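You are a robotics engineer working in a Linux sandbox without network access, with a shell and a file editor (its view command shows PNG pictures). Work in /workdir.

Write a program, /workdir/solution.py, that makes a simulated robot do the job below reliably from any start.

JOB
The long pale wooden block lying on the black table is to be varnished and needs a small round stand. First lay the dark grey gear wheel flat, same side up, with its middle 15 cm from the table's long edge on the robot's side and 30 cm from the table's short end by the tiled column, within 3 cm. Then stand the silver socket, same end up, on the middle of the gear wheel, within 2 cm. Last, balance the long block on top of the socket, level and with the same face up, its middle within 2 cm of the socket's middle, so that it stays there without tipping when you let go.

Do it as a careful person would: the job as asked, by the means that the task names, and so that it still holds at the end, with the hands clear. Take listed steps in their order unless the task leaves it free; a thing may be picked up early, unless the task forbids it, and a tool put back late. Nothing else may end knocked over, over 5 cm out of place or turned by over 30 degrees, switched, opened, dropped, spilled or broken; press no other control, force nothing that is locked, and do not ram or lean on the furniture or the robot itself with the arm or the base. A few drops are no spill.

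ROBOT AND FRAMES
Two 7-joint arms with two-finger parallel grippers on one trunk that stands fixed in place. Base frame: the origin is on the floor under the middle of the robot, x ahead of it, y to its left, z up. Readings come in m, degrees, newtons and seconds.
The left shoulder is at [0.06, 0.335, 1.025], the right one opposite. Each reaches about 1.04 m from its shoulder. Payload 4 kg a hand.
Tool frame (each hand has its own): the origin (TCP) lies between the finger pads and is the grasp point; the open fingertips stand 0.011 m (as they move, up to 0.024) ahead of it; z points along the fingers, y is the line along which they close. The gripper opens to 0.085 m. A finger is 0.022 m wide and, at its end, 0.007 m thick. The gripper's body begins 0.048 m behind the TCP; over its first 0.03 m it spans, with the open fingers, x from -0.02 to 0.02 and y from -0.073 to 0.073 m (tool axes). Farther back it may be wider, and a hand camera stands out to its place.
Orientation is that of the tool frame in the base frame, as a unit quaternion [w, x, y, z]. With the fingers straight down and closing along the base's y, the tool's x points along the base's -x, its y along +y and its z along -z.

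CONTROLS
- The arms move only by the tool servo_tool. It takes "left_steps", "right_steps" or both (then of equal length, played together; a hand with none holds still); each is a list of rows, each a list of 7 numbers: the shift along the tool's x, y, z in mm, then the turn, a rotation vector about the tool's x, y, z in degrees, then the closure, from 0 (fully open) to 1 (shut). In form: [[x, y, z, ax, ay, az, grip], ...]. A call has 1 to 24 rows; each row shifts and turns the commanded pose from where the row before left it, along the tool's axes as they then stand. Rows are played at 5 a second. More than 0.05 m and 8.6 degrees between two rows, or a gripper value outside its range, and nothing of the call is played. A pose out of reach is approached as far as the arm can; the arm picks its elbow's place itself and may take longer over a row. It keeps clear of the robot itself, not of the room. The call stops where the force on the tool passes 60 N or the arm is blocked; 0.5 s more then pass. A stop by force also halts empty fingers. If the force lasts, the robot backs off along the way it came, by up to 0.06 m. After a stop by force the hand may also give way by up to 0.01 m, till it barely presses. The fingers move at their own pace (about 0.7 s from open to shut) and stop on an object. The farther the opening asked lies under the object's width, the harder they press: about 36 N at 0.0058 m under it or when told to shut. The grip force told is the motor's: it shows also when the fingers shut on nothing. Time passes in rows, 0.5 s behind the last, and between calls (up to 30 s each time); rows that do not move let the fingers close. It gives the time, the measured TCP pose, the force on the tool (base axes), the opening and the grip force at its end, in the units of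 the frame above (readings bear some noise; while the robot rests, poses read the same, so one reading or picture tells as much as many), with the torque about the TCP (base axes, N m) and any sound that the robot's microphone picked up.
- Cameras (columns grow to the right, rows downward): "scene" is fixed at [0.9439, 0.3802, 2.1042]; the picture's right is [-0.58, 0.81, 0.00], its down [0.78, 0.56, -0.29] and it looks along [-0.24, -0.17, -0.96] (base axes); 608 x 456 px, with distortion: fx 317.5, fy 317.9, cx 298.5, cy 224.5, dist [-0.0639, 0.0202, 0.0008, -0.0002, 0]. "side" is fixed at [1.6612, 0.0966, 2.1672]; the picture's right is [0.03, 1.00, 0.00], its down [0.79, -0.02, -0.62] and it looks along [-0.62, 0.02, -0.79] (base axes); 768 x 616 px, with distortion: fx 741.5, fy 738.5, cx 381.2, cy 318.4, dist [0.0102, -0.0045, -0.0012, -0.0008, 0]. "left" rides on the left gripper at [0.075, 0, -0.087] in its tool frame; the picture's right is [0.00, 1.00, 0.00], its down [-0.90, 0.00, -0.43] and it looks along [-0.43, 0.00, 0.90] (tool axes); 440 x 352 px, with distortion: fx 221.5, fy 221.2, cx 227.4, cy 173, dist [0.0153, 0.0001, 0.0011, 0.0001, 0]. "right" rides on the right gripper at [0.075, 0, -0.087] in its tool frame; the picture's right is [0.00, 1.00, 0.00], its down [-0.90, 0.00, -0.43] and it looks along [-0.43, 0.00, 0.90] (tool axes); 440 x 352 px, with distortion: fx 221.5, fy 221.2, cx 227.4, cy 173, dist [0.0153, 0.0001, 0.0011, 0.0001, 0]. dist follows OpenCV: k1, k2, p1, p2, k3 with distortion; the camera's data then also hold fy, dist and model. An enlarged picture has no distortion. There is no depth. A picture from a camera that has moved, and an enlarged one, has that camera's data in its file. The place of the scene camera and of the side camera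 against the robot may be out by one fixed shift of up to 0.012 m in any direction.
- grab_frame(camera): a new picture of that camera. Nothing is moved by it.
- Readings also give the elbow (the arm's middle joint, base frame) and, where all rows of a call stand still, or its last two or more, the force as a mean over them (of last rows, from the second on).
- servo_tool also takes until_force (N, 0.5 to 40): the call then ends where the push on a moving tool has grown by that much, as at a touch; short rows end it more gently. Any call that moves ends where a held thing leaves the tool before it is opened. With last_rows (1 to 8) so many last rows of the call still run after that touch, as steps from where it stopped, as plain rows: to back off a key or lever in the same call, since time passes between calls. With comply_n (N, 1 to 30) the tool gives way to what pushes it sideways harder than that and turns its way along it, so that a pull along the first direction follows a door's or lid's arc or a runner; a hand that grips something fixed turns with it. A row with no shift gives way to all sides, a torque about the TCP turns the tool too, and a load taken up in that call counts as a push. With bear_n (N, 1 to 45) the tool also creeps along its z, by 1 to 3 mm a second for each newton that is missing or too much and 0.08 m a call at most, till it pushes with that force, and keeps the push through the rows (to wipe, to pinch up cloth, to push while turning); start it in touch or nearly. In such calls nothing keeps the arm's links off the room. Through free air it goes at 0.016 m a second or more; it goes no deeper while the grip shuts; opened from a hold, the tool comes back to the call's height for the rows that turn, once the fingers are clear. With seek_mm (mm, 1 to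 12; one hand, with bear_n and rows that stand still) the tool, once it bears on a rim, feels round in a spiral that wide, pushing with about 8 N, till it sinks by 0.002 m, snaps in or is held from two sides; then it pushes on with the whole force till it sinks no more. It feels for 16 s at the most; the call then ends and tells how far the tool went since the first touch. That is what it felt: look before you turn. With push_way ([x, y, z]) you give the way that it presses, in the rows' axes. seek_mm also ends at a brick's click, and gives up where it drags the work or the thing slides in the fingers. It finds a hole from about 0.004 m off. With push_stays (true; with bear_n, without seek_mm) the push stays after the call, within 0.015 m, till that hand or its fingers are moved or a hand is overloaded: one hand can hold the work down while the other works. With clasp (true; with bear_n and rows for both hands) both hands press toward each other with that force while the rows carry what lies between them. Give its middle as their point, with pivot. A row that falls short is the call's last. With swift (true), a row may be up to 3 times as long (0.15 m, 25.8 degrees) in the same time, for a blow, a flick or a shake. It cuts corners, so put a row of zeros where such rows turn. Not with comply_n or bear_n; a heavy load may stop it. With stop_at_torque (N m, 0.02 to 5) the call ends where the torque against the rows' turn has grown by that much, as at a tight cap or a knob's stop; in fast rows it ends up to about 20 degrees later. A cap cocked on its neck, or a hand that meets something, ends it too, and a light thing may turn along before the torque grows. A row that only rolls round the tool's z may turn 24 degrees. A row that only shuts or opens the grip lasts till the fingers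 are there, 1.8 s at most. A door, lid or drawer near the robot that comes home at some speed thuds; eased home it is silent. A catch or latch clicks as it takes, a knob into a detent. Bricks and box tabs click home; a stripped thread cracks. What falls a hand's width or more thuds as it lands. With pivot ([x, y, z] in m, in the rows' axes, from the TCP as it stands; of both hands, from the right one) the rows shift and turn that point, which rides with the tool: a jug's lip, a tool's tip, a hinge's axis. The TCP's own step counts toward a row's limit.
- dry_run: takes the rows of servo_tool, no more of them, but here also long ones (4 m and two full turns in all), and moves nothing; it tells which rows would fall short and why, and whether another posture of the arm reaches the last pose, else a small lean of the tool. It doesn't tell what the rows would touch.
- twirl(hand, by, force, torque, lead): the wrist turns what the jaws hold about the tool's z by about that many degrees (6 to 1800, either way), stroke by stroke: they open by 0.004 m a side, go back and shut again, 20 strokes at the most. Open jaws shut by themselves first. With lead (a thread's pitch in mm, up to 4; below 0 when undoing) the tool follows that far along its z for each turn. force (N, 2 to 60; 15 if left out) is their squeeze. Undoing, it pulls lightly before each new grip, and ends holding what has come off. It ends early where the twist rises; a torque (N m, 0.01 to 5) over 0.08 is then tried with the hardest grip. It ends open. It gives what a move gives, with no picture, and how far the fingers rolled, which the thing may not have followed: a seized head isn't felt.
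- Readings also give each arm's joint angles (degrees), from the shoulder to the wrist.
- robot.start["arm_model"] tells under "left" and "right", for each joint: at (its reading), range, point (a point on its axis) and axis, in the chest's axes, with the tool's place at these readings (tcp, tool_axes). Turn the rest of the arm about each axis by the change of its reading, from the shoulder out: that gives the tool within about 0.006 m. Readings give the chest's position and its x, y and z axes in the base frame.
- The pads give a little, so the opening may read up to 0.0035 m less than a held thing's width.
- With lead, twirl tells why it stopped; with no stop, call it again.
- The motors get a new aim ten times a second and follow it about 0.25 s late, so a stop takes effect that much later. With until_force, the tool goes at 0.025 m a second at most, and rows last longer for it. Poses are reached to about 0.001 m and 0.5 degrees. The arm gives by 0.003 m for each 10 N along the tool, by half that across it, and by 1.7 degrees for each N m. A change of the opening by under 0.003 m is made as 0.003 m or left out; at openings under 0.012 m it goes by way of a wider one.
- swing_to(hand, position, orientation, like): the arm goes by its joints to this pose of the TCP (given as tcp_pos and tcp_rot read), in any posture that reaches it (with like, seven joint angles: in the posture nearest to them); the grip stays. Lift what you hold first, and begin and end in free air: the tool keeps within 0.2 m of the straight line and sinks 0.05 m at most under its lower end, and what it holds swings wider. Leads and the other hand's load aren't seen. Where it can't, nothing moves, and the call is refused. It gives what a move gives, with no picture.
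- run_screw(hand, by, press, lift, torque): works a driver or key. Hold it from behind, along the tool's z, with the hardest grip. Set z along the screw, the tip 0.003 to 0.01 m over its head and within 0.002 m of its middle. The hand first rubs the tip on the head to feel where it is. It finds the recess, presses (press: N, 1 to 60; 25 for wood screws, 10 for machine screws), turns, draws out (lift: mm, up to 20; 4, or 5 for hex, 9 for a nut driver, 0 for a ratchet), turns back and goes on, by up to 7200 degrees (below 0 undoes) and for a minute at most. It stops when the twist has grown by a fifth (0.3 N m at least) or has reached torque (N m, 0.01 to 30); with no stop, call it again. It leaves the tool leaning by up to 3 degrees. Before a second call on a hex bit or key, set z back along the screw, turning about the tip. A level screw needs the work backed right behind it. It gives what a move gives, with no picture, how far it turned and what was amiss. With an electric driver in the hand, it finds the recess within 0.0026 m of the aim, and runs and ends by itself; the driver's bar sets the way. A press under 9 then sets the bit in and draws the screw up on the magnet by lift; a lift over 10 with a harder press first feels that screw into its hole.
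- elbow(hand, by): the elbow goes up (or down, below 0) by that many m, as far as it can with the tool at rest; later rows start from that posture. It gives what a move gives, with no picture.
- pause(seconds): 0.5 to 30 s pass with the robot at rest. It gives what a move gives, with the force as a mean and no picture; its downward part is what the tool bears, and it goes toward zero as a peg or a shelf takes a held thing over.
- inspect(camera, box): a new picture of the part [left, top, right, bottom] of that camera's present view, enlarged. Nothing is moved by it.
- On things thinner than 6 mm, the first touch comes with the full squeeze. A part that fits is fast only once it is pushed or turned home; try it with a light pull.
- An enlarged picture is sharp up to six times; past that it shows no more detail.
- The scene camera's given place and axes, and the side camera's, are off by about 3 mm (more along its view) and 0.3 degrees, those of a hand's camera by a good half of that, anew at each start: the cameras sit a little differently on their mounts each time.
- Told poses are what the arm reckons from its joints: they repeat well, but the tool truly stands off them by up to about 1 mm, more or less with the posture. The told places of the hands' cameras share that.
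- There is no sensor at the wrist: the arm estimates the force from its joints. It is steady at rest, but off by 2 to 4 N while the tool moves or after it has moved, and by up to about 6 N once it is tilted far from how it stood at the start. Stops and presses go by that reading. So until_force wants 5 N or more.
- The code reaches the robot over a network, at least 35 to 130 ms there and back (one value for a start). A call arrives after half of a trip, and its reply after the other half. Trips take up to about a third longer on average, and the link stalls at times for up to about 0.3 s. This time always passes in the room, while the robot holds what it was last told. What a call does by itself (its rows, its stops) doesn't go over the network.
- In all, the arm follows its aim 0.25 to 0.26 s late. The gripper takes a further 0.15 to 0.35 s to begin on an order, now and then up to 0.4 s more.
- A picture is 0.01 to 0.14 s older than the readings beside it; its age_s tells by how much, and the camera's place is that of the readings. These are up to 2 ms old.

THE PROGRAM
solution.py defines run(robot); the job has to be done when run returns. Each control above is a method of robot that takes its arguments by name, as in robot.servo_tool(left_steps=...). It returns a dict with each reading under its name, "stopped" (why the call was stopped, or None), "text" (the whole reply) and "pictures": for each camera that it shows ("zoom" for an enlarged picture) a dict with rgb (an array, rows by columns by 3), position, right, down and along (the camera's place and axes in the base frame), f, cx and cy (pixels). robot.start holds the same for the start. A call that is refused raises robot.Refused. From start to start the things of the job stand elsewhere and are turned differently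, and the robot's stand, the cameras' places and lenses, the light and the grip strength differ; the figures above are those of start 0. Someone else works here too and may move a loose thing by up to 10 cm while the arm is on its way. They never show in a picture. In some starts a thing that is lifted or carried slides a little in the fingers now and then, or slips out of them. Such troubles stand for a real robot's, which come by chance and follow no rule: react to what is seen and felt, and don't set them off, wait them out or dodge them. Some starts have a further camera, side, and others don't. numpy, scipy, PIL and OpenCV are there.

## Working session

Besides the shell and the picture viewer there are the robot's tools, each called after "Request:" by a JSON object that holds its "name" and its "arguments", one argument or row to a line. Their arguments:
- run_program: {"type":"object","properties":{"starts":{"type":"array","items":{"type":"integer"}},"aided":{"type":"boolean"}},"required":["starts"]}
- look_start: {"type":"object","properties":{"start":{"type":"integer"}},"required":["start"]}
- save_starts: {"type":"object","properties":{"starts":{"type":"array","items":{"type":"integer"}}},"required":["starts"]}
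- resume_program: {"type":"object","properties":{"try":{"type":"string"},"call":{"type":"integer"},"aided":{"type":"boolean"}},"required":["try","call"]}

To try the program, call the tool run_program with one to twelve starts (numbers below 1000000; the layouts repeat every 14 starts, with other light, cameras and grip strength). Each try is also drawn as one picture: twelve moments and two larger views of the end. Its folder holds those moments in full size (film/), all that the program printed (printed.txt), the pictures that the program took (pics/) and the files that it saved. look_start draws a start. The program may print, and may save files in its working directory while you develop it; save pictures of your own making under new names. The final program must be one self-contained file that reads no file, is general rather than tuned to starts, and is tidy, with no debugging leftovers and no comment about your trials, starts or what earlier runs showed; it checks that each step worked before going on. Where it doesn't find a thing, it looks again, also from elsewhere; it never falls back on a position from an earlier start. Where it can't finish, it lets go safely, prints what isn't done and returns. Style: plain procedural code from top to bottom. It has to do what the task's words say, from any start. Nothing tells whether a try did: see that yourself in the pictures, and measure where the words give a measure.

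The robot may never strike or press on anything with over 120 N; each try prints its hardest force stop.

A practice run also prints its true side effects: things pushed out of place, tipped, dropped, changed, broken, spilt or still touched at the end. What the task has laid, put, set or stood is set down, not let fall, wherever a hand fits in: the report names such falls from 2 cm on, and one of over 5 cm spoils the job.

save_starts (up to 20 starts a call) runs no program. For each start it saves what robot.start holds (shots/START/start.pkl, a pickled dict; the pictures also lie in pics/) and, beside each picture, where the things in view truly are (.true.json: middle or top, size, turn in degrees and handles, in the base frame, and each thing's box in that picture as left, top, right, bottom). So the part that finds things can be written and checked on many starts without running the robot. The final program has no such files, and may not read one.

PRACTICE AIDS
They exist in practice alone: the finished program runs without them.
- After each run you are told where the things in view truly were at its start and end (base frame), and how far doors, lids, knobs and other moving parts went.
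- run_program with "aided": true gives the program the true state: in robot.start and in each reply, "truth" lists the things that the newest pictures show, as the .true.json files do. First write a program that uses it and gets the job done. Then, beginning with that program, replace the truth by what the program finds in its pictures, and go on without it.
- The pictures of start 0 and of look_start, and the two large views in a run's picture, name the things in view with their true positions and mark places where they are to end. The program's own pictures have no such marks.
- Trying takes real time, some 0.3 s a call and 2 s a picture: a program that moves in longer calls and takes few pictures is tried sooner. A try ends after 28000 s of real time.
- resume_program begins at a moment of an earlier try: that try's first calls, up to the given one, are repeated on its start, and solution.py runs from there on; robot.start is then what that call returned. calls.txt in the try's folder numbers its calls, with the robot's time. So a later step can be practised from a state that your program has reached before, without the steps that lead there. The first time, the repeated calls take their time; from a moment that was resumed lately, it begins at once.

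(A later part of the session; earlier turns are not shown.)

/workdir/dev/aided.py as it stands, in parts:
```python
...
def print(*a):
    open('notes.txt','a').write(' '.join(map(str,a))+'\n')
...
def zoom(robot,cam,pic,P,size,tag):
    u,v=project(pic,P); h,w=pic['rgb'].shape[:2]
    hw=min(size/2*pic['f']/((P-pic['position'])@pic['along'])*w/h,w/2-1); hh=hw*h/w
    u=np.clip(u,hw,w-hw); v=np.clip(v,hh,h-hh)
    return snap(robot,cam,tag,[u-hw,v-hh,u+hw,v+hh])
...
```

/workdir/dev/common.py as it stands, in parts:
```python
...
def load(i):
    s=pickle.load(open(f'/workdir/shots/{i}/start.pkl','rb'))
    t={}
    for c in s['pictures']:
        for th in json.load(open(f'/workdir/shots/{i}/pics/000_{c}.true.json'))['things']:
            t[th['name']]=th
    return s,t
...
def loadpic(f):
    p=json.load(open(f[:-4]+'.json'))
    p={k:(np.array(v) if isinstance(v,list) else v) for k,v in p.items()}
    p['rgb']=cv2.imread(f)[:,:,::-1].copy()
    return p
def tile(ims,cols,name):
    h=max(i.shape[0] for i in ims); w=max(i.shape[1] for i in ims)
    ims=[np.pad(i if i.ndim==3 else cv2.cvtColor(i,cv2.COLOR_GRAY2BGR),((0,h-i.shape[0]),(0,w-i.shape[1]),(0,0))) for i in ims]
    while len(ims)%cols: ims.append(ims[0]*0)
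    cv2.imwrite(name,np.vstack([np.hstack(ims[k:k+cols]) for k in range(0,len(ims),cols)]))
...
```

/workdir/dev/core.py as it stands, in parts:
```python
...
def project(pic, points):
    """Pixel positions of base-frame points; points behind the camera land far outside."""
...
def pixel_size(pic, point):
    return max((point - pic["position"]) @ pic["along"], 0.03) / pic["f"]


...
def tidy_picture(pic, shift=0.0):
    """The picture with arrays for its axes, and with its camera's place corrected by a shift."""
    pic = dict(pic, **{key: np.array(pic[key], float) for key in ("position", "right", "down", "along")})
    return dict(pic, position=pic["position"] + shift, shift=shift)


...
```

View /workdir/runs/021_start131/film.png

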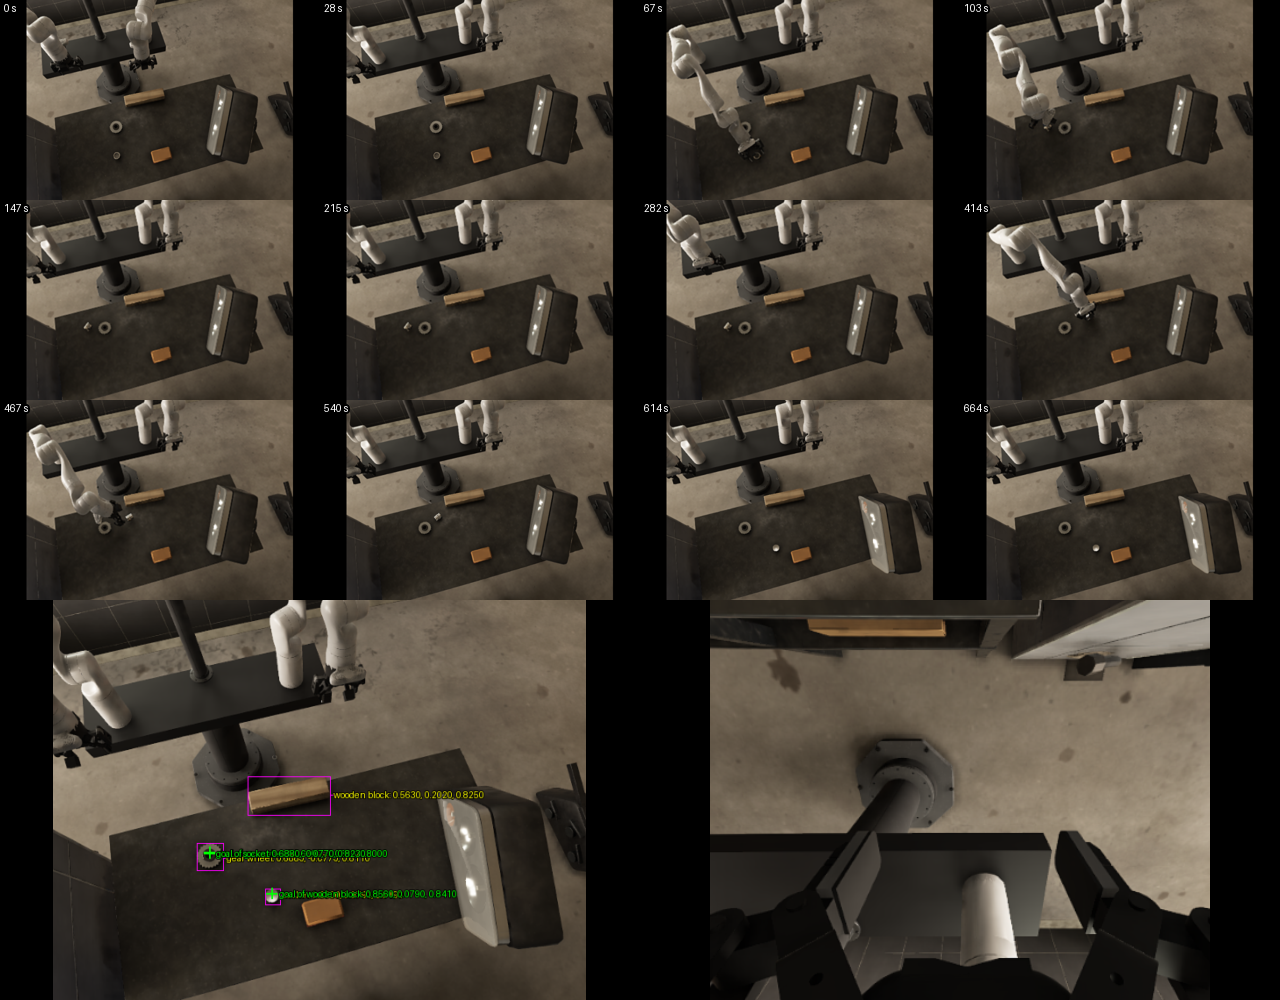

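View /workdir/runs/021_start128/film.png

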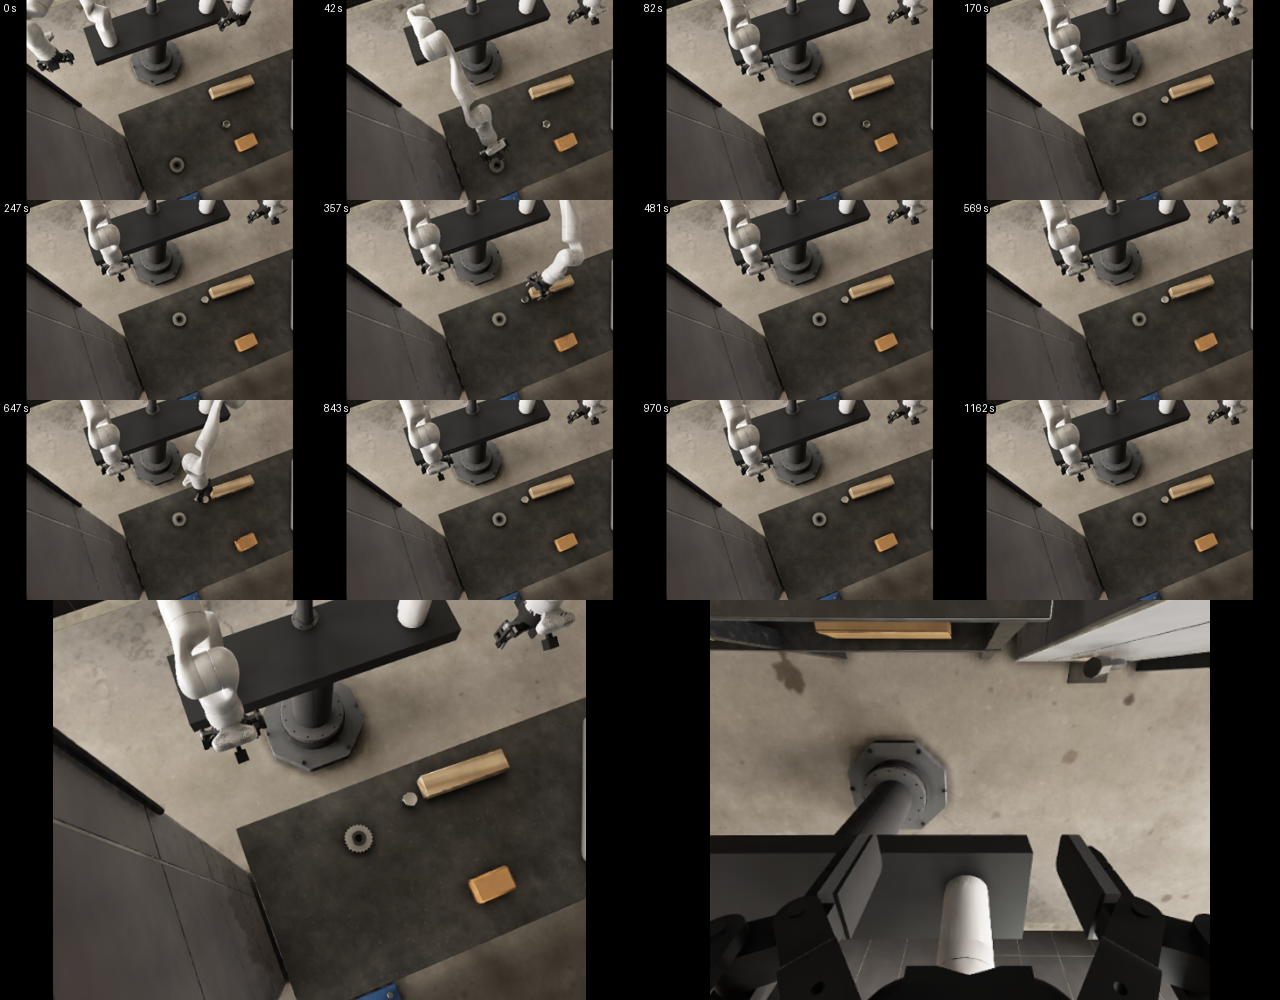

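```bash
cd /workdir && sed -n '100,140p' runs/021_start131/notes.txt | grep -v "call \|settle\|  fit" | cut -c1-260; echo ......; awk '$1>380 && $1<612' runs/021_start131/notes.txt | grep -v "call [0-9]* \(grab\|insp\)\|settle\|  fit\|= None\|confirm" | grep "choose_plan\|set_down\|stopped\|look_again\|find_socket\|survey(" | cut -c1-230 | head -60
```

```text
  69.1   < close_in() = True  [0.1s]
  69.1 < pick_up() = plan(right socket goal=True open=0.068 grasp=[0.864 -0.0393 0.8303 20. 35.] place=[0.6815 -0.0779 0.8563 -10. 35.] cost=7.0 off=[-0.0026 0. 0.0119])  [0.8s]
  69.1 TIP [0.6459 -0.1682 0.836 -52. -20.]
  76.1 - follow(right, [[0.865 -0.0395 0.9208 19.8 34.9], [0.6459 -0.1682 0.916 -52. -20.], [0.6459 -0.1682 0.836 -52. -20.]], 0.0150) = None at [0.647 -0.1678 0.8377 -52. -19.8] w=0.0381 gf=26.3 F=[0.1, 2.3, 0.8] J=[1, 61, -17, 51, -3, 79, -62] psi=16 lb=79 [
  77.5 - set_opening(right, 0.0850) = None w=0.0847 gf=0.0 [0.0s]
  79.5 - follow(right, [[0.6459 -0.1682 0.926 -52. -20.]], 0.0150) = None at [0.646 -0.1689 0.927 -52. -19.7] w=0.0847 gf=0.0 F=[1.3, 1.5, -0.1] J=[2, 56, -16, 43, -4, 91, -64] psi=15 lb=90 [0.0s]
  79.5 > survey()
  80.4   - follow(right, [[0.646 -0.1689 0.98 -52. -19.7]]) = None at [0.6461 -0.1692 0.9796 -52.1 -19.9] w=0.0847 gf=0.1 F=[-0.9, 0.0, -1.2] J=[2, 55, -16, 36, -5, 98, -65] psi=16 lb=99 [0.0s]
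  83.2   - follow(right, [[0.398 -0.2977 1.06 0. 0.]], 0.0400) = None at [0.3977 -0.2994 1.061 0.1144 -0.2291] w=0.0847 gf=0.0 F=[-0.4, 0.5, 1.5] J=[-18, 6, -26, 98, 3, 77, -8] psi=4 lb=77 [0.0s]
  83.2   - confirm(block([0.5599 0.2005 0.825] hd 87.5 up [0. 0. 1.] match=0.92 outline=0.94 details=0.85), 0.0150) = block([0.5588 0.1981 0.825] hd 87.6 up [0. 0. 1.] match=0.92 outline=0.94 details=0.85)  [0.0s]
  83.2   - confirm(gear([0.6861 -0.0787 0.813] hd 2.5 up [0. 0. 1.] match=0.79 outline=1.00 details=0.99 measured=1.00), 0.0150) = gear([0.6861 -0.0787 0.813] hd 2.7 up [0. 0. 1.] match=0.92 outline=1.00 details=1.00 measured=1.00)  [0.0s]
  83.2   - confirm(socket([0.6459 -0.1682 0.819] hd 0.0 up [0. 0. 1.] ), 0.0150) = None  [0.0s]
  83.2   - find_socket([0.6459 -0.1682 0.819], 0.1700) = socket([0.6554 -0.1751 0.819] hd 0.0 up [-0.66 0.76 0.] match=0.75 outline=0.79 details=0.00)  [0.7s]
  83.2   - find_socket([0.6748 -0.2377 0.8], 0.1700) = socket([0.6553 -0.1753 0.819] hd 0.0 up [-0.65 0.76 0.] match=0.72 outline=0.83 details=0.00)  [0.6s]
  83.2   - find_socket([0.6748 0.0423 0.8], 0.1700) = None  [0.5s]
  83.2   - find_socket([0.9248 -0.2377 0.8], 0.1700) = None  [0.5s]
  83.2   - find_socket([0.9248 0.0423 0.8], 0.1700) = None  [0.5s]
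  83.2   - find_socket([0.6748 0.3223 0.8], 0.1700) = None  [0.4s]
  83.2   - find_socket([0.9248 0.3223 0.8], 0.1700) = None  [0.5s]
  83.2   - find_socket([0.6748 0.6223 0.8], 0.1700) = None  [0.5s]
  83.2   - find_socket([0.9248 0.6223 0.8], 0.1700) = socket([0.9982 0.5322 0.819] hd 0.0 up [-0.83 0.55 0.] match=0.55 outline=0.65 details=0.00)  [0.5s]
  83.2 < survey() = None sander([0.9273 0.2073 0.8175] hd 92.0 up [0. 0. 1.] match=0.98); block([0.5599 0.2005 0.825] hd 87.5 up [0. 0. 1.] match=0.92 outline=0.94 details=0.85); gear([0.6861 -0.0787 0.813] hd 2.5 up [0. 0. 1.] match=0.79 outline=1.00 details=
  83.2 > pick_up(socket)
  83.2   - choose_plan(socket) = plan(right socket goal=False open=0.068 grasp=[0.6535 -0.1732 0.8305 130.7 -20.] place=[0.7128 0.1909 0.8218 80. 70.] cost=18.6 off=[0.0013 0. 0.0117])  [1.0s]
  96.7   - follow(right, [[0.3977 -0.2994 1.061 0.1144 -0.2291], [0.6312 -0.1473 0.98 130.7 -20.], [0.6312 -0.1473 0.9245 130.7 -20.]], 0.0350) = None at [0.6319 -0.1473 0.9245 130.7 -20.] w=0.0847 gf=0.1 F=[-2.9, -0.7, -1.3] J=[7, 48, -42, 71, 52, 75, 76] psi
  96.7   > look_again(socket)
......
 390.2   - choose_plan(socket) = plan(right socket goal=False open=0.068 grasp=[0.6552 -0.1783 0.8302 39.4 15.] place=[0.6628 0.0815 0.8302 20. 15.] cost=43.5 off=[-0.0009 -0. 0.0113])  [1.8s]
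 395.4   > look_again(socket)
 395.4     - find_socket([0.6568 -0.177 0.819], 0.0300) = socket([0.6562 -0.1747 0.819] hd 0.0 up [0.65 -0.76 0.] match=0.71 outline=0.84 details=0.00)  [0.1s]
 395.4   < look_again() = True  [0.1s]
 395.4   - choose_plan(socket) = plan(right socket goal=False open=0.068 grasp=[0.6546 -0.176 0.8302 40.6 15.] place=[0.6628 0.0815 0.8302 20. 15.] cost=43.5 off=[-0.0009 -0. 0.0113])  [1.6s]
 403.5   > set_down(plan(right socket goal=False open=0.068 grasp=[0.6546 -0.176 0.8302 40.6 15.] place=[0.6628 0.0815 0.8302 20. 15.] cost=43.5 off=[-0.0009 -0. 0.0113]))
 414.1       (call 256 stopped: stopped in row 5 (right hand): the force on the tool changed by as much as was asked; the commanded pose now lies on the row's line, as far along as the tool got | )
 415.6       (call 257 stopped: stopped in row 5 (right hand): the force on the tool changed by as much as was asked; the commanded pose now lies on the row's line, as far along as the tool got | )
 417.2   < set_down() = False  [0.6s]
 417.2   > set_down(plan(right socket goal=False open=0.068 grasp=[0.6546 -0.176 0.8302 40.6 15.] place=[0.6628 0.0815 0.8302 20. 15.] cost=43.5 off=[-0.0009 -0. 0.0113]))
 418.9       (call 259 stopped: stopped in row 5 (right hand): the force on the tool changed by as much as was asked; the commanded pose now lies on the row's line, as far along as the tool got | )
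 420.5       (call 260 stopped: stopped in row 5 (right hand): the force on the tool changed by as much as was asked; the commanded pose now lies on the row's line, as far along as the tool got | )
 422.1   < set_down() = False  [0.5s]
 422.9       (call 262 stopped: stopped in row 4 (right hand): the force on the tool changed by as much as was asked; the commanded pose now lies on the row's line, as far along as the tool got | )
 428.5 > survey()
 439.7   - find_socket([0.6661 0.0821 0.819], 0.1700) = socket([0.6791 0.0799 0.819] hd 0.0 up [0. 0. 1.] match=0.45 outline=0.62 details=0.72)  [0.1s]
 439.7   - choose_plan(socket) = plan(right socket goal=True open=0.068 grasp=[0.6773 0.0788 0.8302 30. 15.] place=[0.6841 -0.0795 0.8562 20. 15.] cost=3.0 off=[-0.0009 0. 0.0113])  [1.0s]
 445.2   > look_again(socket)
 445.2     - find_socket([0.6791 0.0799 0.819], 0.0300) = socket([0.6648 0.0809 0.819] hd 0.0 up [-0.35 0.94 0.] match=0.67 outline=0.83 details=0.00)  [0.1s]
 445.2   < look_again() = True  [0.1s]
 445.2   - choose_plan(socket) = plan(left socket goal=False open=0.068 grasp=[0.6639 0.0835 0.8305 110.7 -20.] place=[0.854 0.0783 0.8218 20. 70.] cost=22.6 off=[0.0013 -0. 0.0117])  [1.1s]
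 455.9   > look_again(socket)
 455.9     - find_socket([0.6648 0.0809 0.819], 0.0300) = socket([0.6622 0.0805 0.819] hd 0.0 up [0.33 -0.94 0.] match=0.50 outline=0.86 details=0.29)  [0.1s]
 455.9   < look_again() = True  [0.1s]
 455.9   - choose_plan(socket) = plan(right socket goal=False open=0.068 grasp=[0.6625 0.0777 0.8305 -82.5 -20.] place=[0.904 -0.0938 0.8218 -20. 70.] cost=27.3 off=[0.0013 0. 0.0117])  [1.3s]
 467.0   > look_again(socket)
 467.0     - find_socket([0.6622 0.0805 0.819], 0.0300) = socket([0.6625 0.0819 0.819] hd 0.0 up [0.32 -0.95 0.] match=0.52 outline=0.85 details=0.00)  [0.1s]
 467.0   < look_again() = True  [0.1s]
 467.0   - choose_plan(socket) = plan(right socket goal=False open=0.068 grasp=[0.6628 0.0792 0.8305 -83.5 -20.] place=[0.904 -0.0938 0.8218 -20. 70.] cost=25.8 off=[0.0013 0. 0.0117])  [1.4s]
 475.1   > set_down(plan(right socket goal=False open=0.068 grasp=[0.6628 0.0792 0.8305 -83.5 -20.] place=[0.904 -0.0938 0.8218 -20. 70.] cost=25.8 off=[0.0013 0. 0.0117]))
 475.1       (call 295 stopped: stopped in row 21 (right hand): the held thing left the tool; the commanded pose is now the measured one | )
 480.3     - follow(right, route22 [0.6622 0.0793 0.8507 -83.6 -20.]..[0.904 -0.0938 0.8426 -20. 70.] zmax 0.877 zmin 0.843, 0.0210, 0.0025) = stopped in row 21 (right hand): the held thing left the tool at [0.6834 0.0077 0.8716 -
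 480.3   < set_down() = False  [0.6s]
 484.2 > survey()
 488.2   - find_socket([0.6836 0.0071 0.819], 0.1700) = socket([0.6863 0.0196 0.819] hd 0.0 up [-0.3 0.95 0.] match=0.81 outline=0.85 details=0.00)  [0.6s]
 488.2   - find_socket([0.6748 0.0423 0.8], 0.1700) = socket([0.681 0.0179 0.819] hd 0.0 up [-0.32 0.95 0.] match=0.77 outline=0.81 details=0.00)  [0.6s]
 488.2   - find_socket([0.9248 0.6223 0.8], 0.1700) = socket([0.9979 0.5321 0.819] hd 0.0 up [-0.83 0.56 0.] match=0.55 outline=0.59 details=0.00)  [0.5s]
 488.2   - choose_plan(socket) = plan(left socket goal=False open=0.068 grasp=[0.6855 0.0222 0.8305 107.7 -20.] place=[0.854 0.0783 0.8218 20. 70.] cost=20.1 off=[0.0013 0. 0.0117])  [1.1s]
 500.2   > look_again(socket)
 500.2     - find_socket([0.6863 0.0196 0.819], 0.0300) = socket([0.6792 0.0172 0.819] hd 0.0 up [0.29 -0.96 0.] match=0.47 outline=0.84 details=0.28)  [0.1s]
 500.2   < look_again() = True  [0.1s]
 500.2   - choose_plan(socket) = plan(right socket goal=False open=0.068 grasp=[0.68 0.0145 0.8305 -73.1 -20.] place=[0.904 -0.0938 0.8218 -20. 70.] cost=22.1 off=[0.0013 0. 0.0117])  [1.1s]
 511.0   > look_again(socket)
 511.0     - find_socket([0.6792 0.0172 0.819], 0.0300) = socket([0.6801 0.0181 0.819] hd 0.0 up [0.28 -0.96 0.] match=0.59 outline=0.74 details=0.00)  [0.1s]
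 511.0   < look_again() = True  [0.1s]
 511.0   - choose_plan(socket) = plan(right socket goal=False open=0.068 grasp=[0.6809 0.0155 0.8305 -73.6 -20.] place=[0.904 -0.0938 0.8218 -20. 70.] cost=20.7 off=[0.0013 0. 0.0117])  [1.1s]
 519.5   > set_down(plan(right socket goal=False open=0.068 grasp=[0.6809 0.0155 0.8305 -73.6 -20.] place=[0.904 -0.0938 0.8218 -20. 70.] cost=20.7 off=[0.0013 0. 0.0117]))
 519.5       (call 328 stopped: stopped in row 16 (right hand): the held thing left the tool; the commanded pose is now the measured one | )
 524.1     - follow(right, route21 [0.6805 0.0164 0.8507 -73.9 -19.7]..[0.904 -0.0938 0.8427 -20. 70.] zmax 0.876 zmin 0.843, 0.0210, 0.0025) = stopped in row 16 (right hand): the held thing left the tool at [0.6393 0.0132 0.8619 
 524.1   < set_down() = False  [0.6s]
 528.6 > survey()
 539.4   - find_socket([0.6403 0.0115 0.819], 0.1700) = socket([0.6461 0.0144 0.819] hd 0.0 up [0.92 0.4 0.] match=0.61 outline=0.69 details=0.79)  [0.6s]
 539.4   - find_socket([0.6748 0.0423 0.8], 0.1700) = socket([0.6522 0.0166 0.819] hd 0.0 up [-0.35 0.94 0.] match=0.61 outline=0.72 details=0.00)  [0.6s]
 539.4   - find_socket([0.9248 0.6223 0.8], 0.1700) = socket([0.996 0.5336 0.819] hd 0.0 up [-0.81 0.59 0.] match=0.55 outline=0.54 details=0.00)  [0.5s]
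 539.4   - choose_plan(socket) = plan(left socket goal=False open=0.068 grasp=[0.6512 0.0192 0.8305 110.6 -20.] place=[0.854 0.0783 0.8218 20. 70.] cost=21.6 off=[0.0013 0. 0.0117])  [1.5s]
 551.9   > look_again(socket)
 551.9     - find_socket([0.6522 0.0166 0.819], 0.0300) = socket([0.6434 0.0151 0.819] hd 0.0 up [-0.33 0.94 0.] match=0.46 outline=0.65 details=0.56)  [0.1s]
 551.9   < look_again() = True  [0.2s]
 551.9   - choose_plan(socket) = plan(left socket goal=False open=0.068 grasp=[0.6424 0.0177 0.8305 109.2 -20.] place=[0.854 0.0783 0.8218 20. 70.] cost=21.9 off=[0.0013 0. 0.0117])  [1.6s]
 559.8   > set_down(plan(left socket goal=False open=0.068 grasp=[0.6424 0.0177 0.8305 109.2 -20.] place=[0.854 0.0783 0.8218 20. 70.] cost=21.9 off=[0.0013 0. 0.0117]))
```

```bash
cd /workdir && for r in runs/0{09,10,11,12,13,14,18,20}_*; do n=$(grep "find_socket\|look_again" $r/notes.txt 2>/dev/null | grep -c "socket(\[[^]]*\] hd [-0-9.]* up \[[-0-9. ]* -\?0\.\]"); [ "$n" != 0 ] && echo $r $n; done; awk '$1>100 && $1<245' runs/021_start128/notes.txt | grep "choose_plan\|find_socket\|call [0-9]* insp" | grep -v "= None" | cut -c1-220 | head -40
```

```text
runs/013_start120 1
runs/014_start124 1
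 106.8     (call 72 inspect {'camera': 'scene', 'box': [263, 208, 432, 335]})
 106.8     (call 73 inspect {'camera': 'scene', 'box': [303, 170, 469, 295]})
 106.8     (call 74 inspect {'camera': 'scene', 'box': [269, 145, 502, 320]})
 106.8   - find_socket([0.632 -0.007 0.819], 0.1700) = socket([0.6374 0.0417 0.819] hd 0.0 up [-0.35 0.94 0.] match=0.50 outline=0.62 details=0.00)  [0.6s]
 106.8     (call 75 inspect {'camera': 'scene', 'box': [276, 163, 507, 337]})
 106.8     (call 76 inspect {'camera': 'scene', 'box': [380, 124, 607, 295]})
 106.8     (call 77 inspect {'camera': 'scene', 'box': [166, 204, 402, 381]})
 106.8     (call 78 inspect {'camera': 'scene', 'box': [313, 257, 555, 439]})
 106.8     (call 79 inspect {'camera': 'scene', 'box': [370, 214, 608, 392]})
 106.8     (call 80 inspect {'camera': 'scene', 'box': [200, 270, 447, 456]})
 106.8     (call 81 inspect {'camera': 'scene', 'box': [385, 85, 608, 252]})
 106.8   - choose_plan(socket) = plan(left socket goal=False open=0.068 grasp=[0.6364 0.0443 0.8305 110.7 -20.] place=[0.8526 0.0303 0.8218 20. 70.] cost=21.7 off=[0.0013 0. 0.0117])  [1.1s]
 119.3       (call 84 inspect {'camera': 'left', 'box': [127, 81, 325, 220]})
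 119.3     - find_socket([0.6374 0.0417 0.819], 0.0300) = socket([0.6407 0.049 0.819] hd 0.0 up [-1. 0.03 0.] match=0.46 outline=0.59 details=0.00)  [0.1s]
 119.3   - choose_plan(socket) = plan(right socket goal=False open=0.068 grasp=[0.6407 0.0469 0.8302 88. 15.] place=[0.7118 0.0315 0.8302 40. 15.] cost=46.8 off=[-0.0009 0. 0.0113])  [1.7s]
 131.2       (call 89 inspect {'camera': 'right', 'box': [130, 86, 324, 222]})
 131.2     - find_socket([0.6407 0.049 0.819], 0.0300) = socket([0.6366 0.0441 0.819] hd 0.0 up [-0.48 0.88 0.] match=0.47 outline=0.63 details=0.00)  [0.1s]
 131.2   - choose_plan(socket) = plan(left socket goal=False open=0.068 grasp=[0.6352 0.0465 0.8305 118.8 -20.] place=[0.8526 0.0303 0.8218 20. 70.] cost=25.2 off=[0.0013 -0. 0.0117])  [1.0s]
 142.4       (call 94 inspect {'camera': 'left', 'box': [129, 81, 328, 220]})
 142.4     - find_socket([0.6366 0.0441 0.819], 0.0300) = socket([0.6388 0.0451 0.819] hd 0.0 up [0.56 -0.83 0.] match=0.44 outline=0.63 details=0.46)  [0.1s]
 142.4   - choose_plan(socket) = plan(right socket goal=False open=0.068 grasp=[0.6404 0.0428 0.8305 -55.7 -20.] place=[0.9036 -0.0814 0.8218 -20. 70.] cost=22.9 off=[0.0013 0. 0.0117])  [1.0s]
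 153.4       (call 99 inspect {'camera': 'right', 'box': [102, 82, 300, 221]})
 153.4     - find_socket([0.6388 0.0451 0.819], 0.0300) = socket([0.6385 0.043 0.819] hd 0.0 up [-0.55 0.83 0.] match=0.57 outline=0.61 details=0.00)  [0.1s]
 153.4   - choose_plan(socket) = plan(right socket goal=False open=0.068 grasp=[0.637 0.0453 0.8305 123.4 -20.] place=[0.8089 0.083 0.8218 70. 70.] cost=23.1 off=[0.0013 -0. 0.0117])  [1.2s]
 169.6     (call 108 inspect {'camera': 'scene', 'box': [263, 208, 432, 335]})
 169.6     (call 109 inspect {'camera': 'scene', 'box': [323, 166, 489, 290]})
 169.6   - choose_plan(socket) = plan(right socket goal=False open=0.068 grasp=[0.637 0.0453 0.8305 123.4 -20.] place=[0.8089 0.083 0.8218 70. 70.] cost=25.1 off=[0.0013 -0. 0.0117])  [1.2s]
 177.0       (call 112 inspect {'camera': 'right', 'box': [149, 79, 350, 220]})
 183.7     (call 116 inspect {'camera': 'scene', 'box': [263, 208, 432, 335]})
 183.7     (call 117 inspect {'camera': 'scene', 'box': [276, 163, 507, 337]})
 183.7   - find_socket([0.6737 -0.0075 0.8], 0.1700) = socket([0.6374 0.0415 0.819] hd 0.0 up [0.33 -0.95 0.] match=0.49 outline=0.55 details=0.00)  [0.6s]
 183.7     (call 118 inspect {'camera': 'scene', 'box': [313, 257, 555, 439]})
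 183.7     (call 119 inspect {'camera': 'scene', 'box': [166, 204, 402, 381]})
 183.7     (call 120 inspect {'camera': 'scene', 'box': [200, 270, 447, 456]})
 183.7     (call 121 inspect {'camera': 'scene', 'box': [380, 124, 607, 295]})
 183.7     (call 122 inspect {'camera': 'scene', 'box': [370, 214, 608, 392]})
 183.7     (call 123 inspect {'camera': 'scene', 'box': [385, 85, 608, 252]})
 183.7   - choose_plan(socket) = plan(right socket goal=False open=0.068 grasp=[0.6383 0.0389 0.8305 -71. -20.] place=[0.9036 -0.0814 0.8218 -20. 70.] cost=17.9 off=[0.0013 -0. 0.0117])  [1.0s]
 193.3       (call 126 inspect {'camera': 'right', 'box': [130, 85, 325, 222]})
 193.3     - find_socket([0.6374 0.0415 0.819], 0.0300) = socket([0.6377 0.0426 0.819] hd 0.0 up [-0.29 0.96 0.] match=0.57 outline=0.74 details=0.00)  [0.1s]
```

```bash
cd /workdir && ls runs/021_start128/pics | sed -n '1,400p' | grep -n "zoom.png" | sed -n '20,45p' | tr '\n' ' '; cat dev/common.py; python3 - <<'E'
import sys; sys.path.insert(0,'/workdir/dev')
from common import *
from core import *
tiles=[]
for i in range(14):
    s,t=load(i); top=[v for v in t.values() if 'top' in v][0]['top']
    corner=np.array([top[0]-0.2625,top[1]-0.595,0.8])
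    pic=tidy_picture(s['pictures']['side'])
    xs=np.arange(-0.1,0.65,0.004); ys=np.arange(-0.05,1.35,0.004)
    grid=corner+xs[:,None,None]*X+ys[None,:,None]*Y
    px=project(pic,grid).astype(np.float32)
    im=cv2.remap(pic['rgb'],px[...,0],px[...,1],cv2.INTER_LINEAR)
    im=np.clip(im.astype(float)*1.6,0,255).astype(np.uint8)
    for y in (0.8,0.9,1.0): im[:,int((y+0.05)/0.004)]=(255,0,0)
    tiles.append(im)
tiles.append(tiles[0]*0); tiles.append(tiles[0]*0)
cv2.imwrite('dev/out/lamp.png',np.vstack([np.hstack(tiles[k:k+4]) for k in range(0,16,4)])[...,::-1])
E
```

```text
80:091_zoom.png 82:092_zoom.png 84:093_zoom.png 86:094_zoom.png 88:095_zoom.png 90:096_zoom.png 92:097_zoom.png 96:101_zoom.png 100:107_zoom.png 104:113_zoom.png 108:120_zoom.png 112:130_zoom.png 114:131_zoom.png 118:134_zoom.png 122:139_zoom.png 124:140_zoom.png 126:141_zoom.png 128:142_zoom.png 130:143_zoom.png 132:144_zoom.png 134:145_zoom.png 136:146_zoom.png 140:149_zoom.png 144:156_zoom.png 148:162_zoom.png 152:169_zoom.png import pickle,cv2,numpy as np,json
def load(i):
    s=pickle.load(open(f'/workdir/shots/{i}/start.pkl','rb'))
    t={}
    for c in s['pictures']:
        for th in json.load(open(f'/workdir/shots/{i}/pics/000_{c}.true.json'))['things']:
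            t[th['name']]=th
    return s,t
def project(p,P):
    P=np.asarray(P,float); d=P-np.asarray(p['position'])
    z=d@np.asarray(p['along']); x=d@np.asarray(p['right'])/z; y=d@np.asarray(p['down'])/z
    if p.get('dist') is not None:
        k1,k2,p1,p2,k3=p['dist']; r2=x*x+y*y; g=1+r2*(k1+r2*(k2+r2*k3))
        x,y=x*g+2*p1*x*y+p2*(r2+2*x*x), y*g+p1*(r2+2*y*y)+2*p2*x*y
    return np.stack([p['f']*x+p['cx'],p.get('fy',p['f'])*y+p['cy']],-1)
def ortho(p,x0,x1,y0,y1,z,res):
    xs=np.arange(x0,x1,res); ys=np.arange(y0,y1,res)
    X,Y=np.meshgrid(xs,ys,indexing='ij')
    uv=project(p,np.stack([X,Y,X*0+z],-1)).astype(np.float32)
    return cv2.remap(p['rgb'],uv[...,0],uv[...,1],cv2.INTER_CUBIC)
def loadpic(f):
    p=json.load(open(f[:-4]+'.json'))
    p={k:(np.array(v) if isinstance(v,list) else v) for k,v in p.items()}
    p['rgb']=cv2.imread(f)[:,:,::-1].copy()
    return p
def tile(ims,cols,name):
    h=max(i.shape[0] for i in ims); w=max(i.shape[1] for i in ims)
    ims=[np.pad(i if i.ndim==3 else cv2.cvtColor(i,cv2.COLOR_GRAY2BGR),((0,h-i.shape[0]),(0,w-i.shape[1]),(0,0))) for i in ims]
    while len(ims)%cols: ims.append(ims[0]*0)
    cv2.imwrite(name,np.vstack([np.hstack(ims[k:k+cols]) for k in range(0,len(ims),cols)]))
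import glob
NAMES={'gear wheel':'gear','socket':'socket','wooden block':'block','sanding block':'sander'}
def runpics(R):
    fs=sorted(f for f in glob.glob(R+'/pics/*.png') if '/000_' not in f); L=json.load(open(R+'/log.json'))
    for f,e in zip(fs,L):
        e['file']=f; e['T']={NAMES.get(t['name'],'table'):t for t in e['truth']}
    return L
RUNS=[f'/workdir/runs/004_start{i}' for i in (0,1,2,3,5,6,7,8,9,10,11,12)]
```

View /workdir/dev/out/lamp.png

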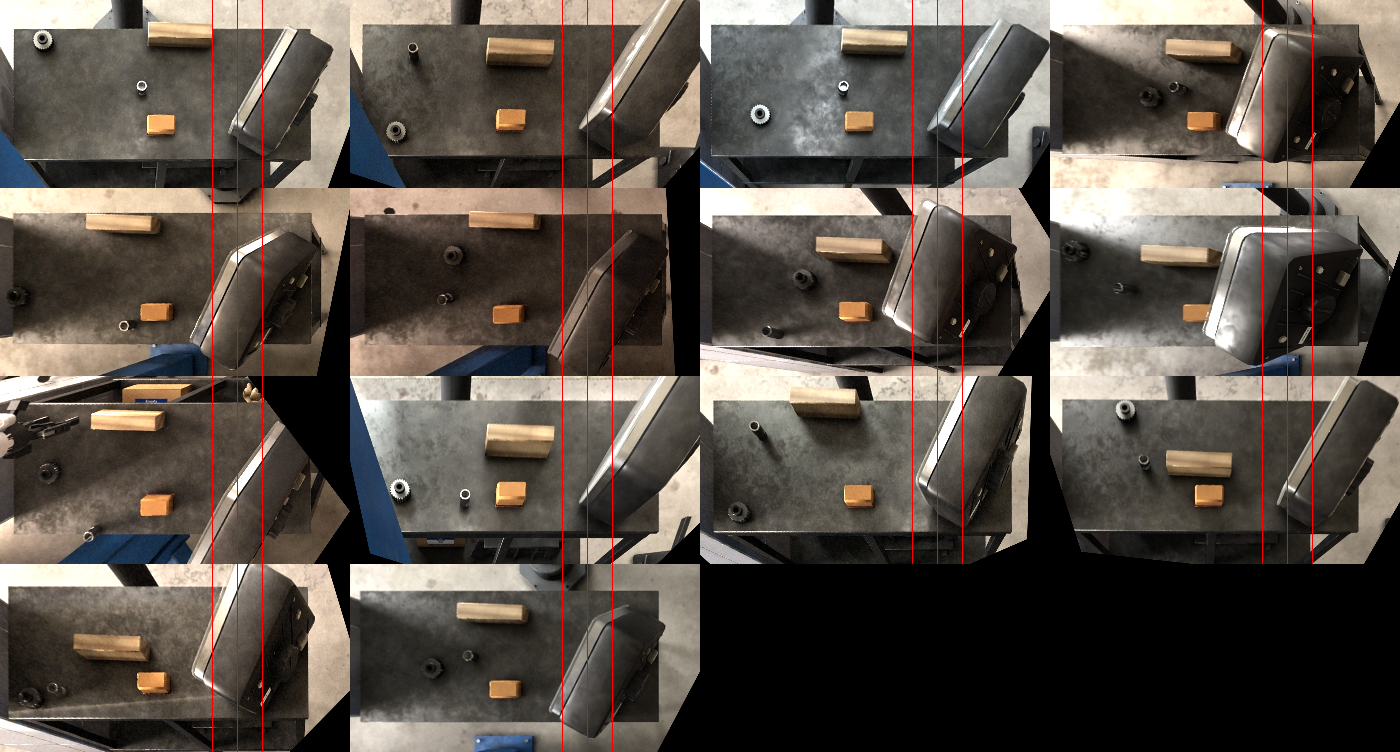

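```bash
cd /workdir && python3 - <<'E'
import sys; sys.path.insert(0,'/workdir/dev')
from common import *
import core
ims=[]
for R,P in (('runs/021_start128',np.array([0.638,0.043,0.83])),('runs/021_start131',np.array([0.856,0.079,0.83]))):
    fs=sorted(glob.glob(R+'/pics/*zoom.png')); out=[]
    for f in fs:
        n=int(f.split('/')[-1].split('_')[0])
        if '128' in R and n<70: continue
        if '131' in R and n<370: continue
        p=core.tidy_picture(loadpic(f)); uv=core.project(p,P); h=int(0.05/core.pixel_size(p,P))
        H,W=p['rgb'].shape[:2]
        if uv[0]-h<0 or uv[1]-h<0 or uv[0]+h>W or uv[1]+h>H: continue
        im=cv2.resize(p['rgb'][int(uv[1])-h:int(uv[1])+h,int(uv[0])-h:int(uv[0])+h,::-1],(170,170))
        cv2.putText(im,'%d z%.2f'%(n,p['position'][2]),(2,12),0,0.45,(0,255,255)); out.append(im)
    print(len(out)); ims+=out[::max(1,len(out)//24)][:24]
tile(ims,8,'dev/out/upside.png')
E
```

```text
135
15
```

View /workdir/dev/out/upside.png

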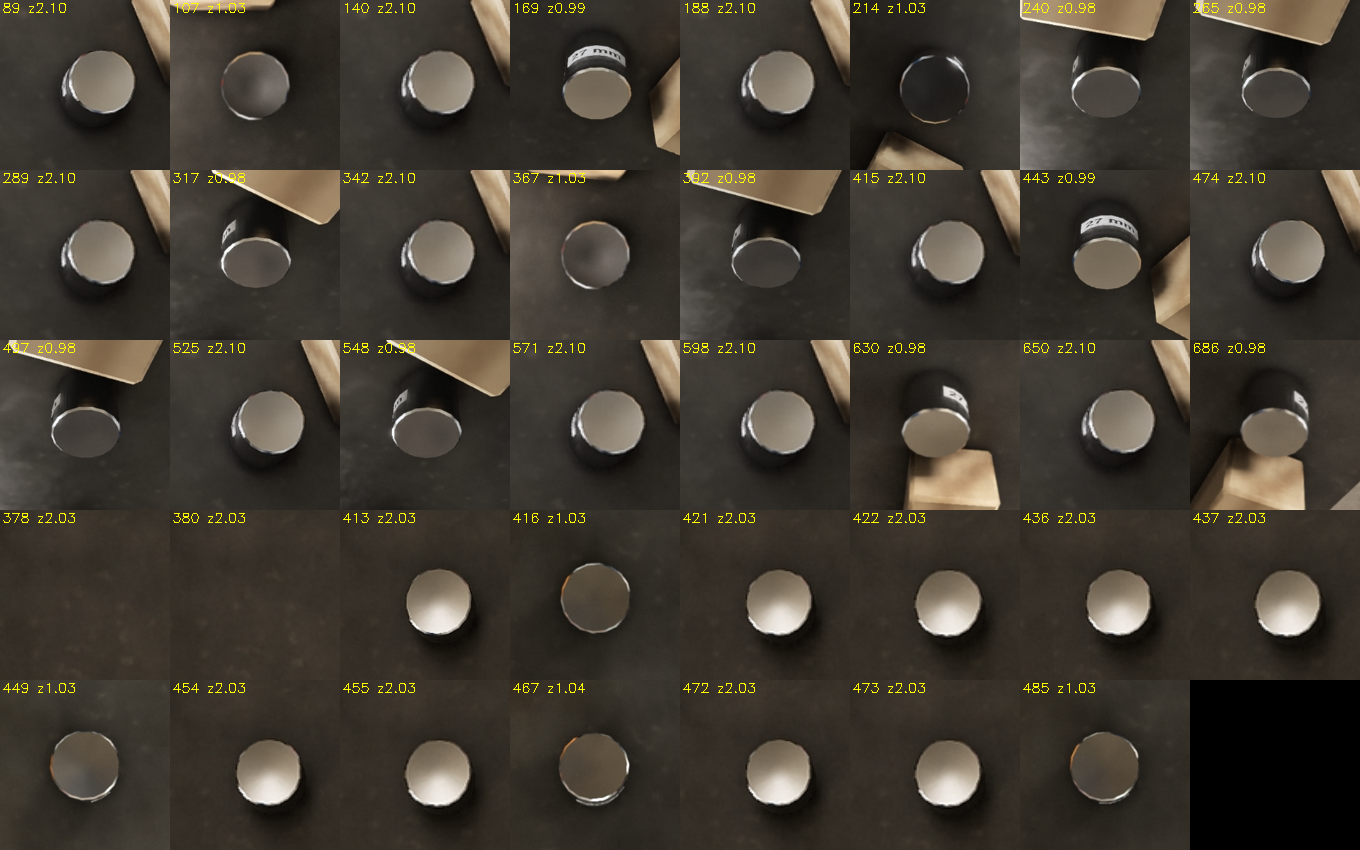

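```bash
cd /workdir && for r in 131 135 128; do grep -h "out of reach" runs/021_start$r/notes.txt | sed 's/follow(\(\w*\), .*\[\([^][]*\)\]\], 0\.0[0-9]*)/\1 -> \2/' | cut -c1-230 | head -4; done; python3 - <<'E'
import pickle
s=pickle.load(open('/workdir/shots/0/start.pkl','rb')); print(s['arm_model']['right']['range'])
E
cat dev/ev11.py
```

```text
 103.6   - right -> 0.6708 -0.2059 0.9245 -49.5 -20. = out of reach at [0.6418 -0.1805 0.9786 49.8 -19.5] w=0.0847 gf=0.1 F=[-0.8, 1.7, 1.4] J=[21, 64, 14, 16, 0, 117, 36] psi=-11 lb=120 [0.0s]
 137.6   - right -> 0.6755 -0.2054 0.9245 -49.5 -20. = out of reach at [0.642 -0.1816 0.9787 46.2 -18.7] w=0.0847 gf=0.1 F=[-1.9, -1.1, -0.2] J=[20, 64, 12, 15, -1, 118, 33] psi=-8 lb=119 [0.0s]
 170.9   - right -> 0.6754 -0.2056 0.9245 -49.6 -20. = out of reach at [0.6442 -0.1865 0.9792 46.9 -18.8] w=0.0847 gf=0.0 F=[-0.8, 2.0, -0.8] J=[19, 64, 5, 15, 6, 117, 33] psi=-1 lb=120 [0.0s]
 204.7   - right -> 0.6711 -0.205 0.9245 -48.8 -20. = out of reach at [0.6418 -0.1804 0.9799 49.1 -19.5] w=0.0847 gf=0.0 F=[-0.8, 1.0, 1.2] J=[21, 64, 13, 14, 0, 118, 36] psi=-9 lb=121 [0.0s]
 132.6   - left -> 0.6798 0.071 0.9245 67.1 -20. = out of reach at [0.6344 0.0384 0.9792 -92.5 -20.] w=0.0853 gf=0.0 F=[-2.0, -0.4, -1.2] J=[34, 70, -20, 3, 39, 117, 64] psi=-38 lb=119 [0.0s]
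 101.4 - left -> 0.632 -0.007 0.926 47.7 -30. = out of reach at [0.7282 0.0561 0.9192 8.3 3.2] w=0.0852 gf=0.0 F=[1.6, 1.8, -0.3] J=[23, 73, -5, 2, 7, 102, -31] psi=-39 lb=103 [0.0s]
 158.6   - right -> 0.604 0.0597 0.9245 123.4 -20. = out of reach at [0.6073 0.0125 0.9789 -34.4 -19.6] w=0.0852 gf=0.0 F=[-0.3, -0.2, -0.4] J=[24, 69, 8, 4, -26, 117, -65] psi=14 lb=118 [0.0s]
 241.4   - left -> 0.6464 0.0816 0.9375 75.1 -20. = out of reach at [0.6263 0.0314 0.9801 -91.4 -19.8] w=0.0852 gf=0.1 F=[1.2, 1.2, -2.1] J=[35, 70, -19, 2, 37, 118, 63] psi=-41 lb=120 [0.0s]
 718.9   - left -> 0.6239 0.0075 0.9245 -111.1 -20. = out of reach at [0.6379 0.0599 0.9795 38.7 -20.1] w=0.0852 gf=0.0 F=[2.4, 2.8, 0.5] J=[17, 69, -2, 4, -17, 118, -63] psi=-19 lb=118 [0.0s]
[[-175.0, 175.0], [-126.0, 126.0], [-175.0, 175.0], [2.0, 145.0], [-175.0, 175.0], [-117.0, 117.0], [-175.0, 175.0]]
import sys,time; sys.path.insert(0,'/workdir/dev')
from common import load,tile,loadpic,runpics,RUNS
import part1
from part1 import *
from collections import defaultdict
np.set_printoptions(suppress=True,precision=2,linewidth=200)
O=defaultdict(list)
def true(T,n):
    t=T[n]; c=np.array(t['centre'],float)
    if n=='gear': c[2]+=0.002
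    return dict(name=n,pos=c,rot=turn(t['yaw']))
for R in RUNS:
    L=runpics(R); top=L[0]['T']['table']['top']; table=dict(corner=np.array([top[0]-0.2625,top[1]-0.595,0.8]),rot=np.eye(3)); s=int(R.split('start')[1]); k=0; T={}
    for e in L:
        T.update(e['T']); p=loadpic(e['file']); w=e['tag'].split()
        state=dict(table=table,things={'gear':true(T,'gear')}); jobs=[]
        if e['tag']=='tile':
            c=on_table(table,(0.14,0.40)[k//2],(0.12,0.42)[k%2]); k+=1; jobs=[('gear',c,0.17),('socket',c,0.17)]
        elif w[0] in('look','placed') and not e['zoom']:
            jobs=[(n,true(T,w[1])['pos']+0.01,0.13) for n in ('gear','socket','block')]
        for n,c,reach in jobs:
            t0=time.time(); q=FINDERS[n](p,state,c,reach); tr=true(T,n); inside=(np.abs(tr['pos']-c)[:2]<reach-0.02).all() and in_picture(p,project(p,tr['pos']))
            if q is None:
                if inside and (n==w[-1] or e['tag']=='tile' or (n,e['tag'])==('gear','placed socket')): print('MISS',s,e['tag'],n,e['file'])
                continue
            d=(q['pos']-tr['pos'])*1000
            if np.linalg.norm(d)>(25 if e['tag']=='tile' else 9): print('FALSE',s,e['tag'],n,d,q['rot'][2,2].round(2),q['match'],q['outline'],q['details'],e['file']); continue
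            O[n,e['tag'],bool(is_standing(q))].append([q['match'],q['outline'],q['details'],*np.abs(d),time.time()-t0])
for k in sorted(O): a=np.array(O[k]); print(k,len(a),'min',a.min(0)[:3],'max',a.max(0)[3:])
```

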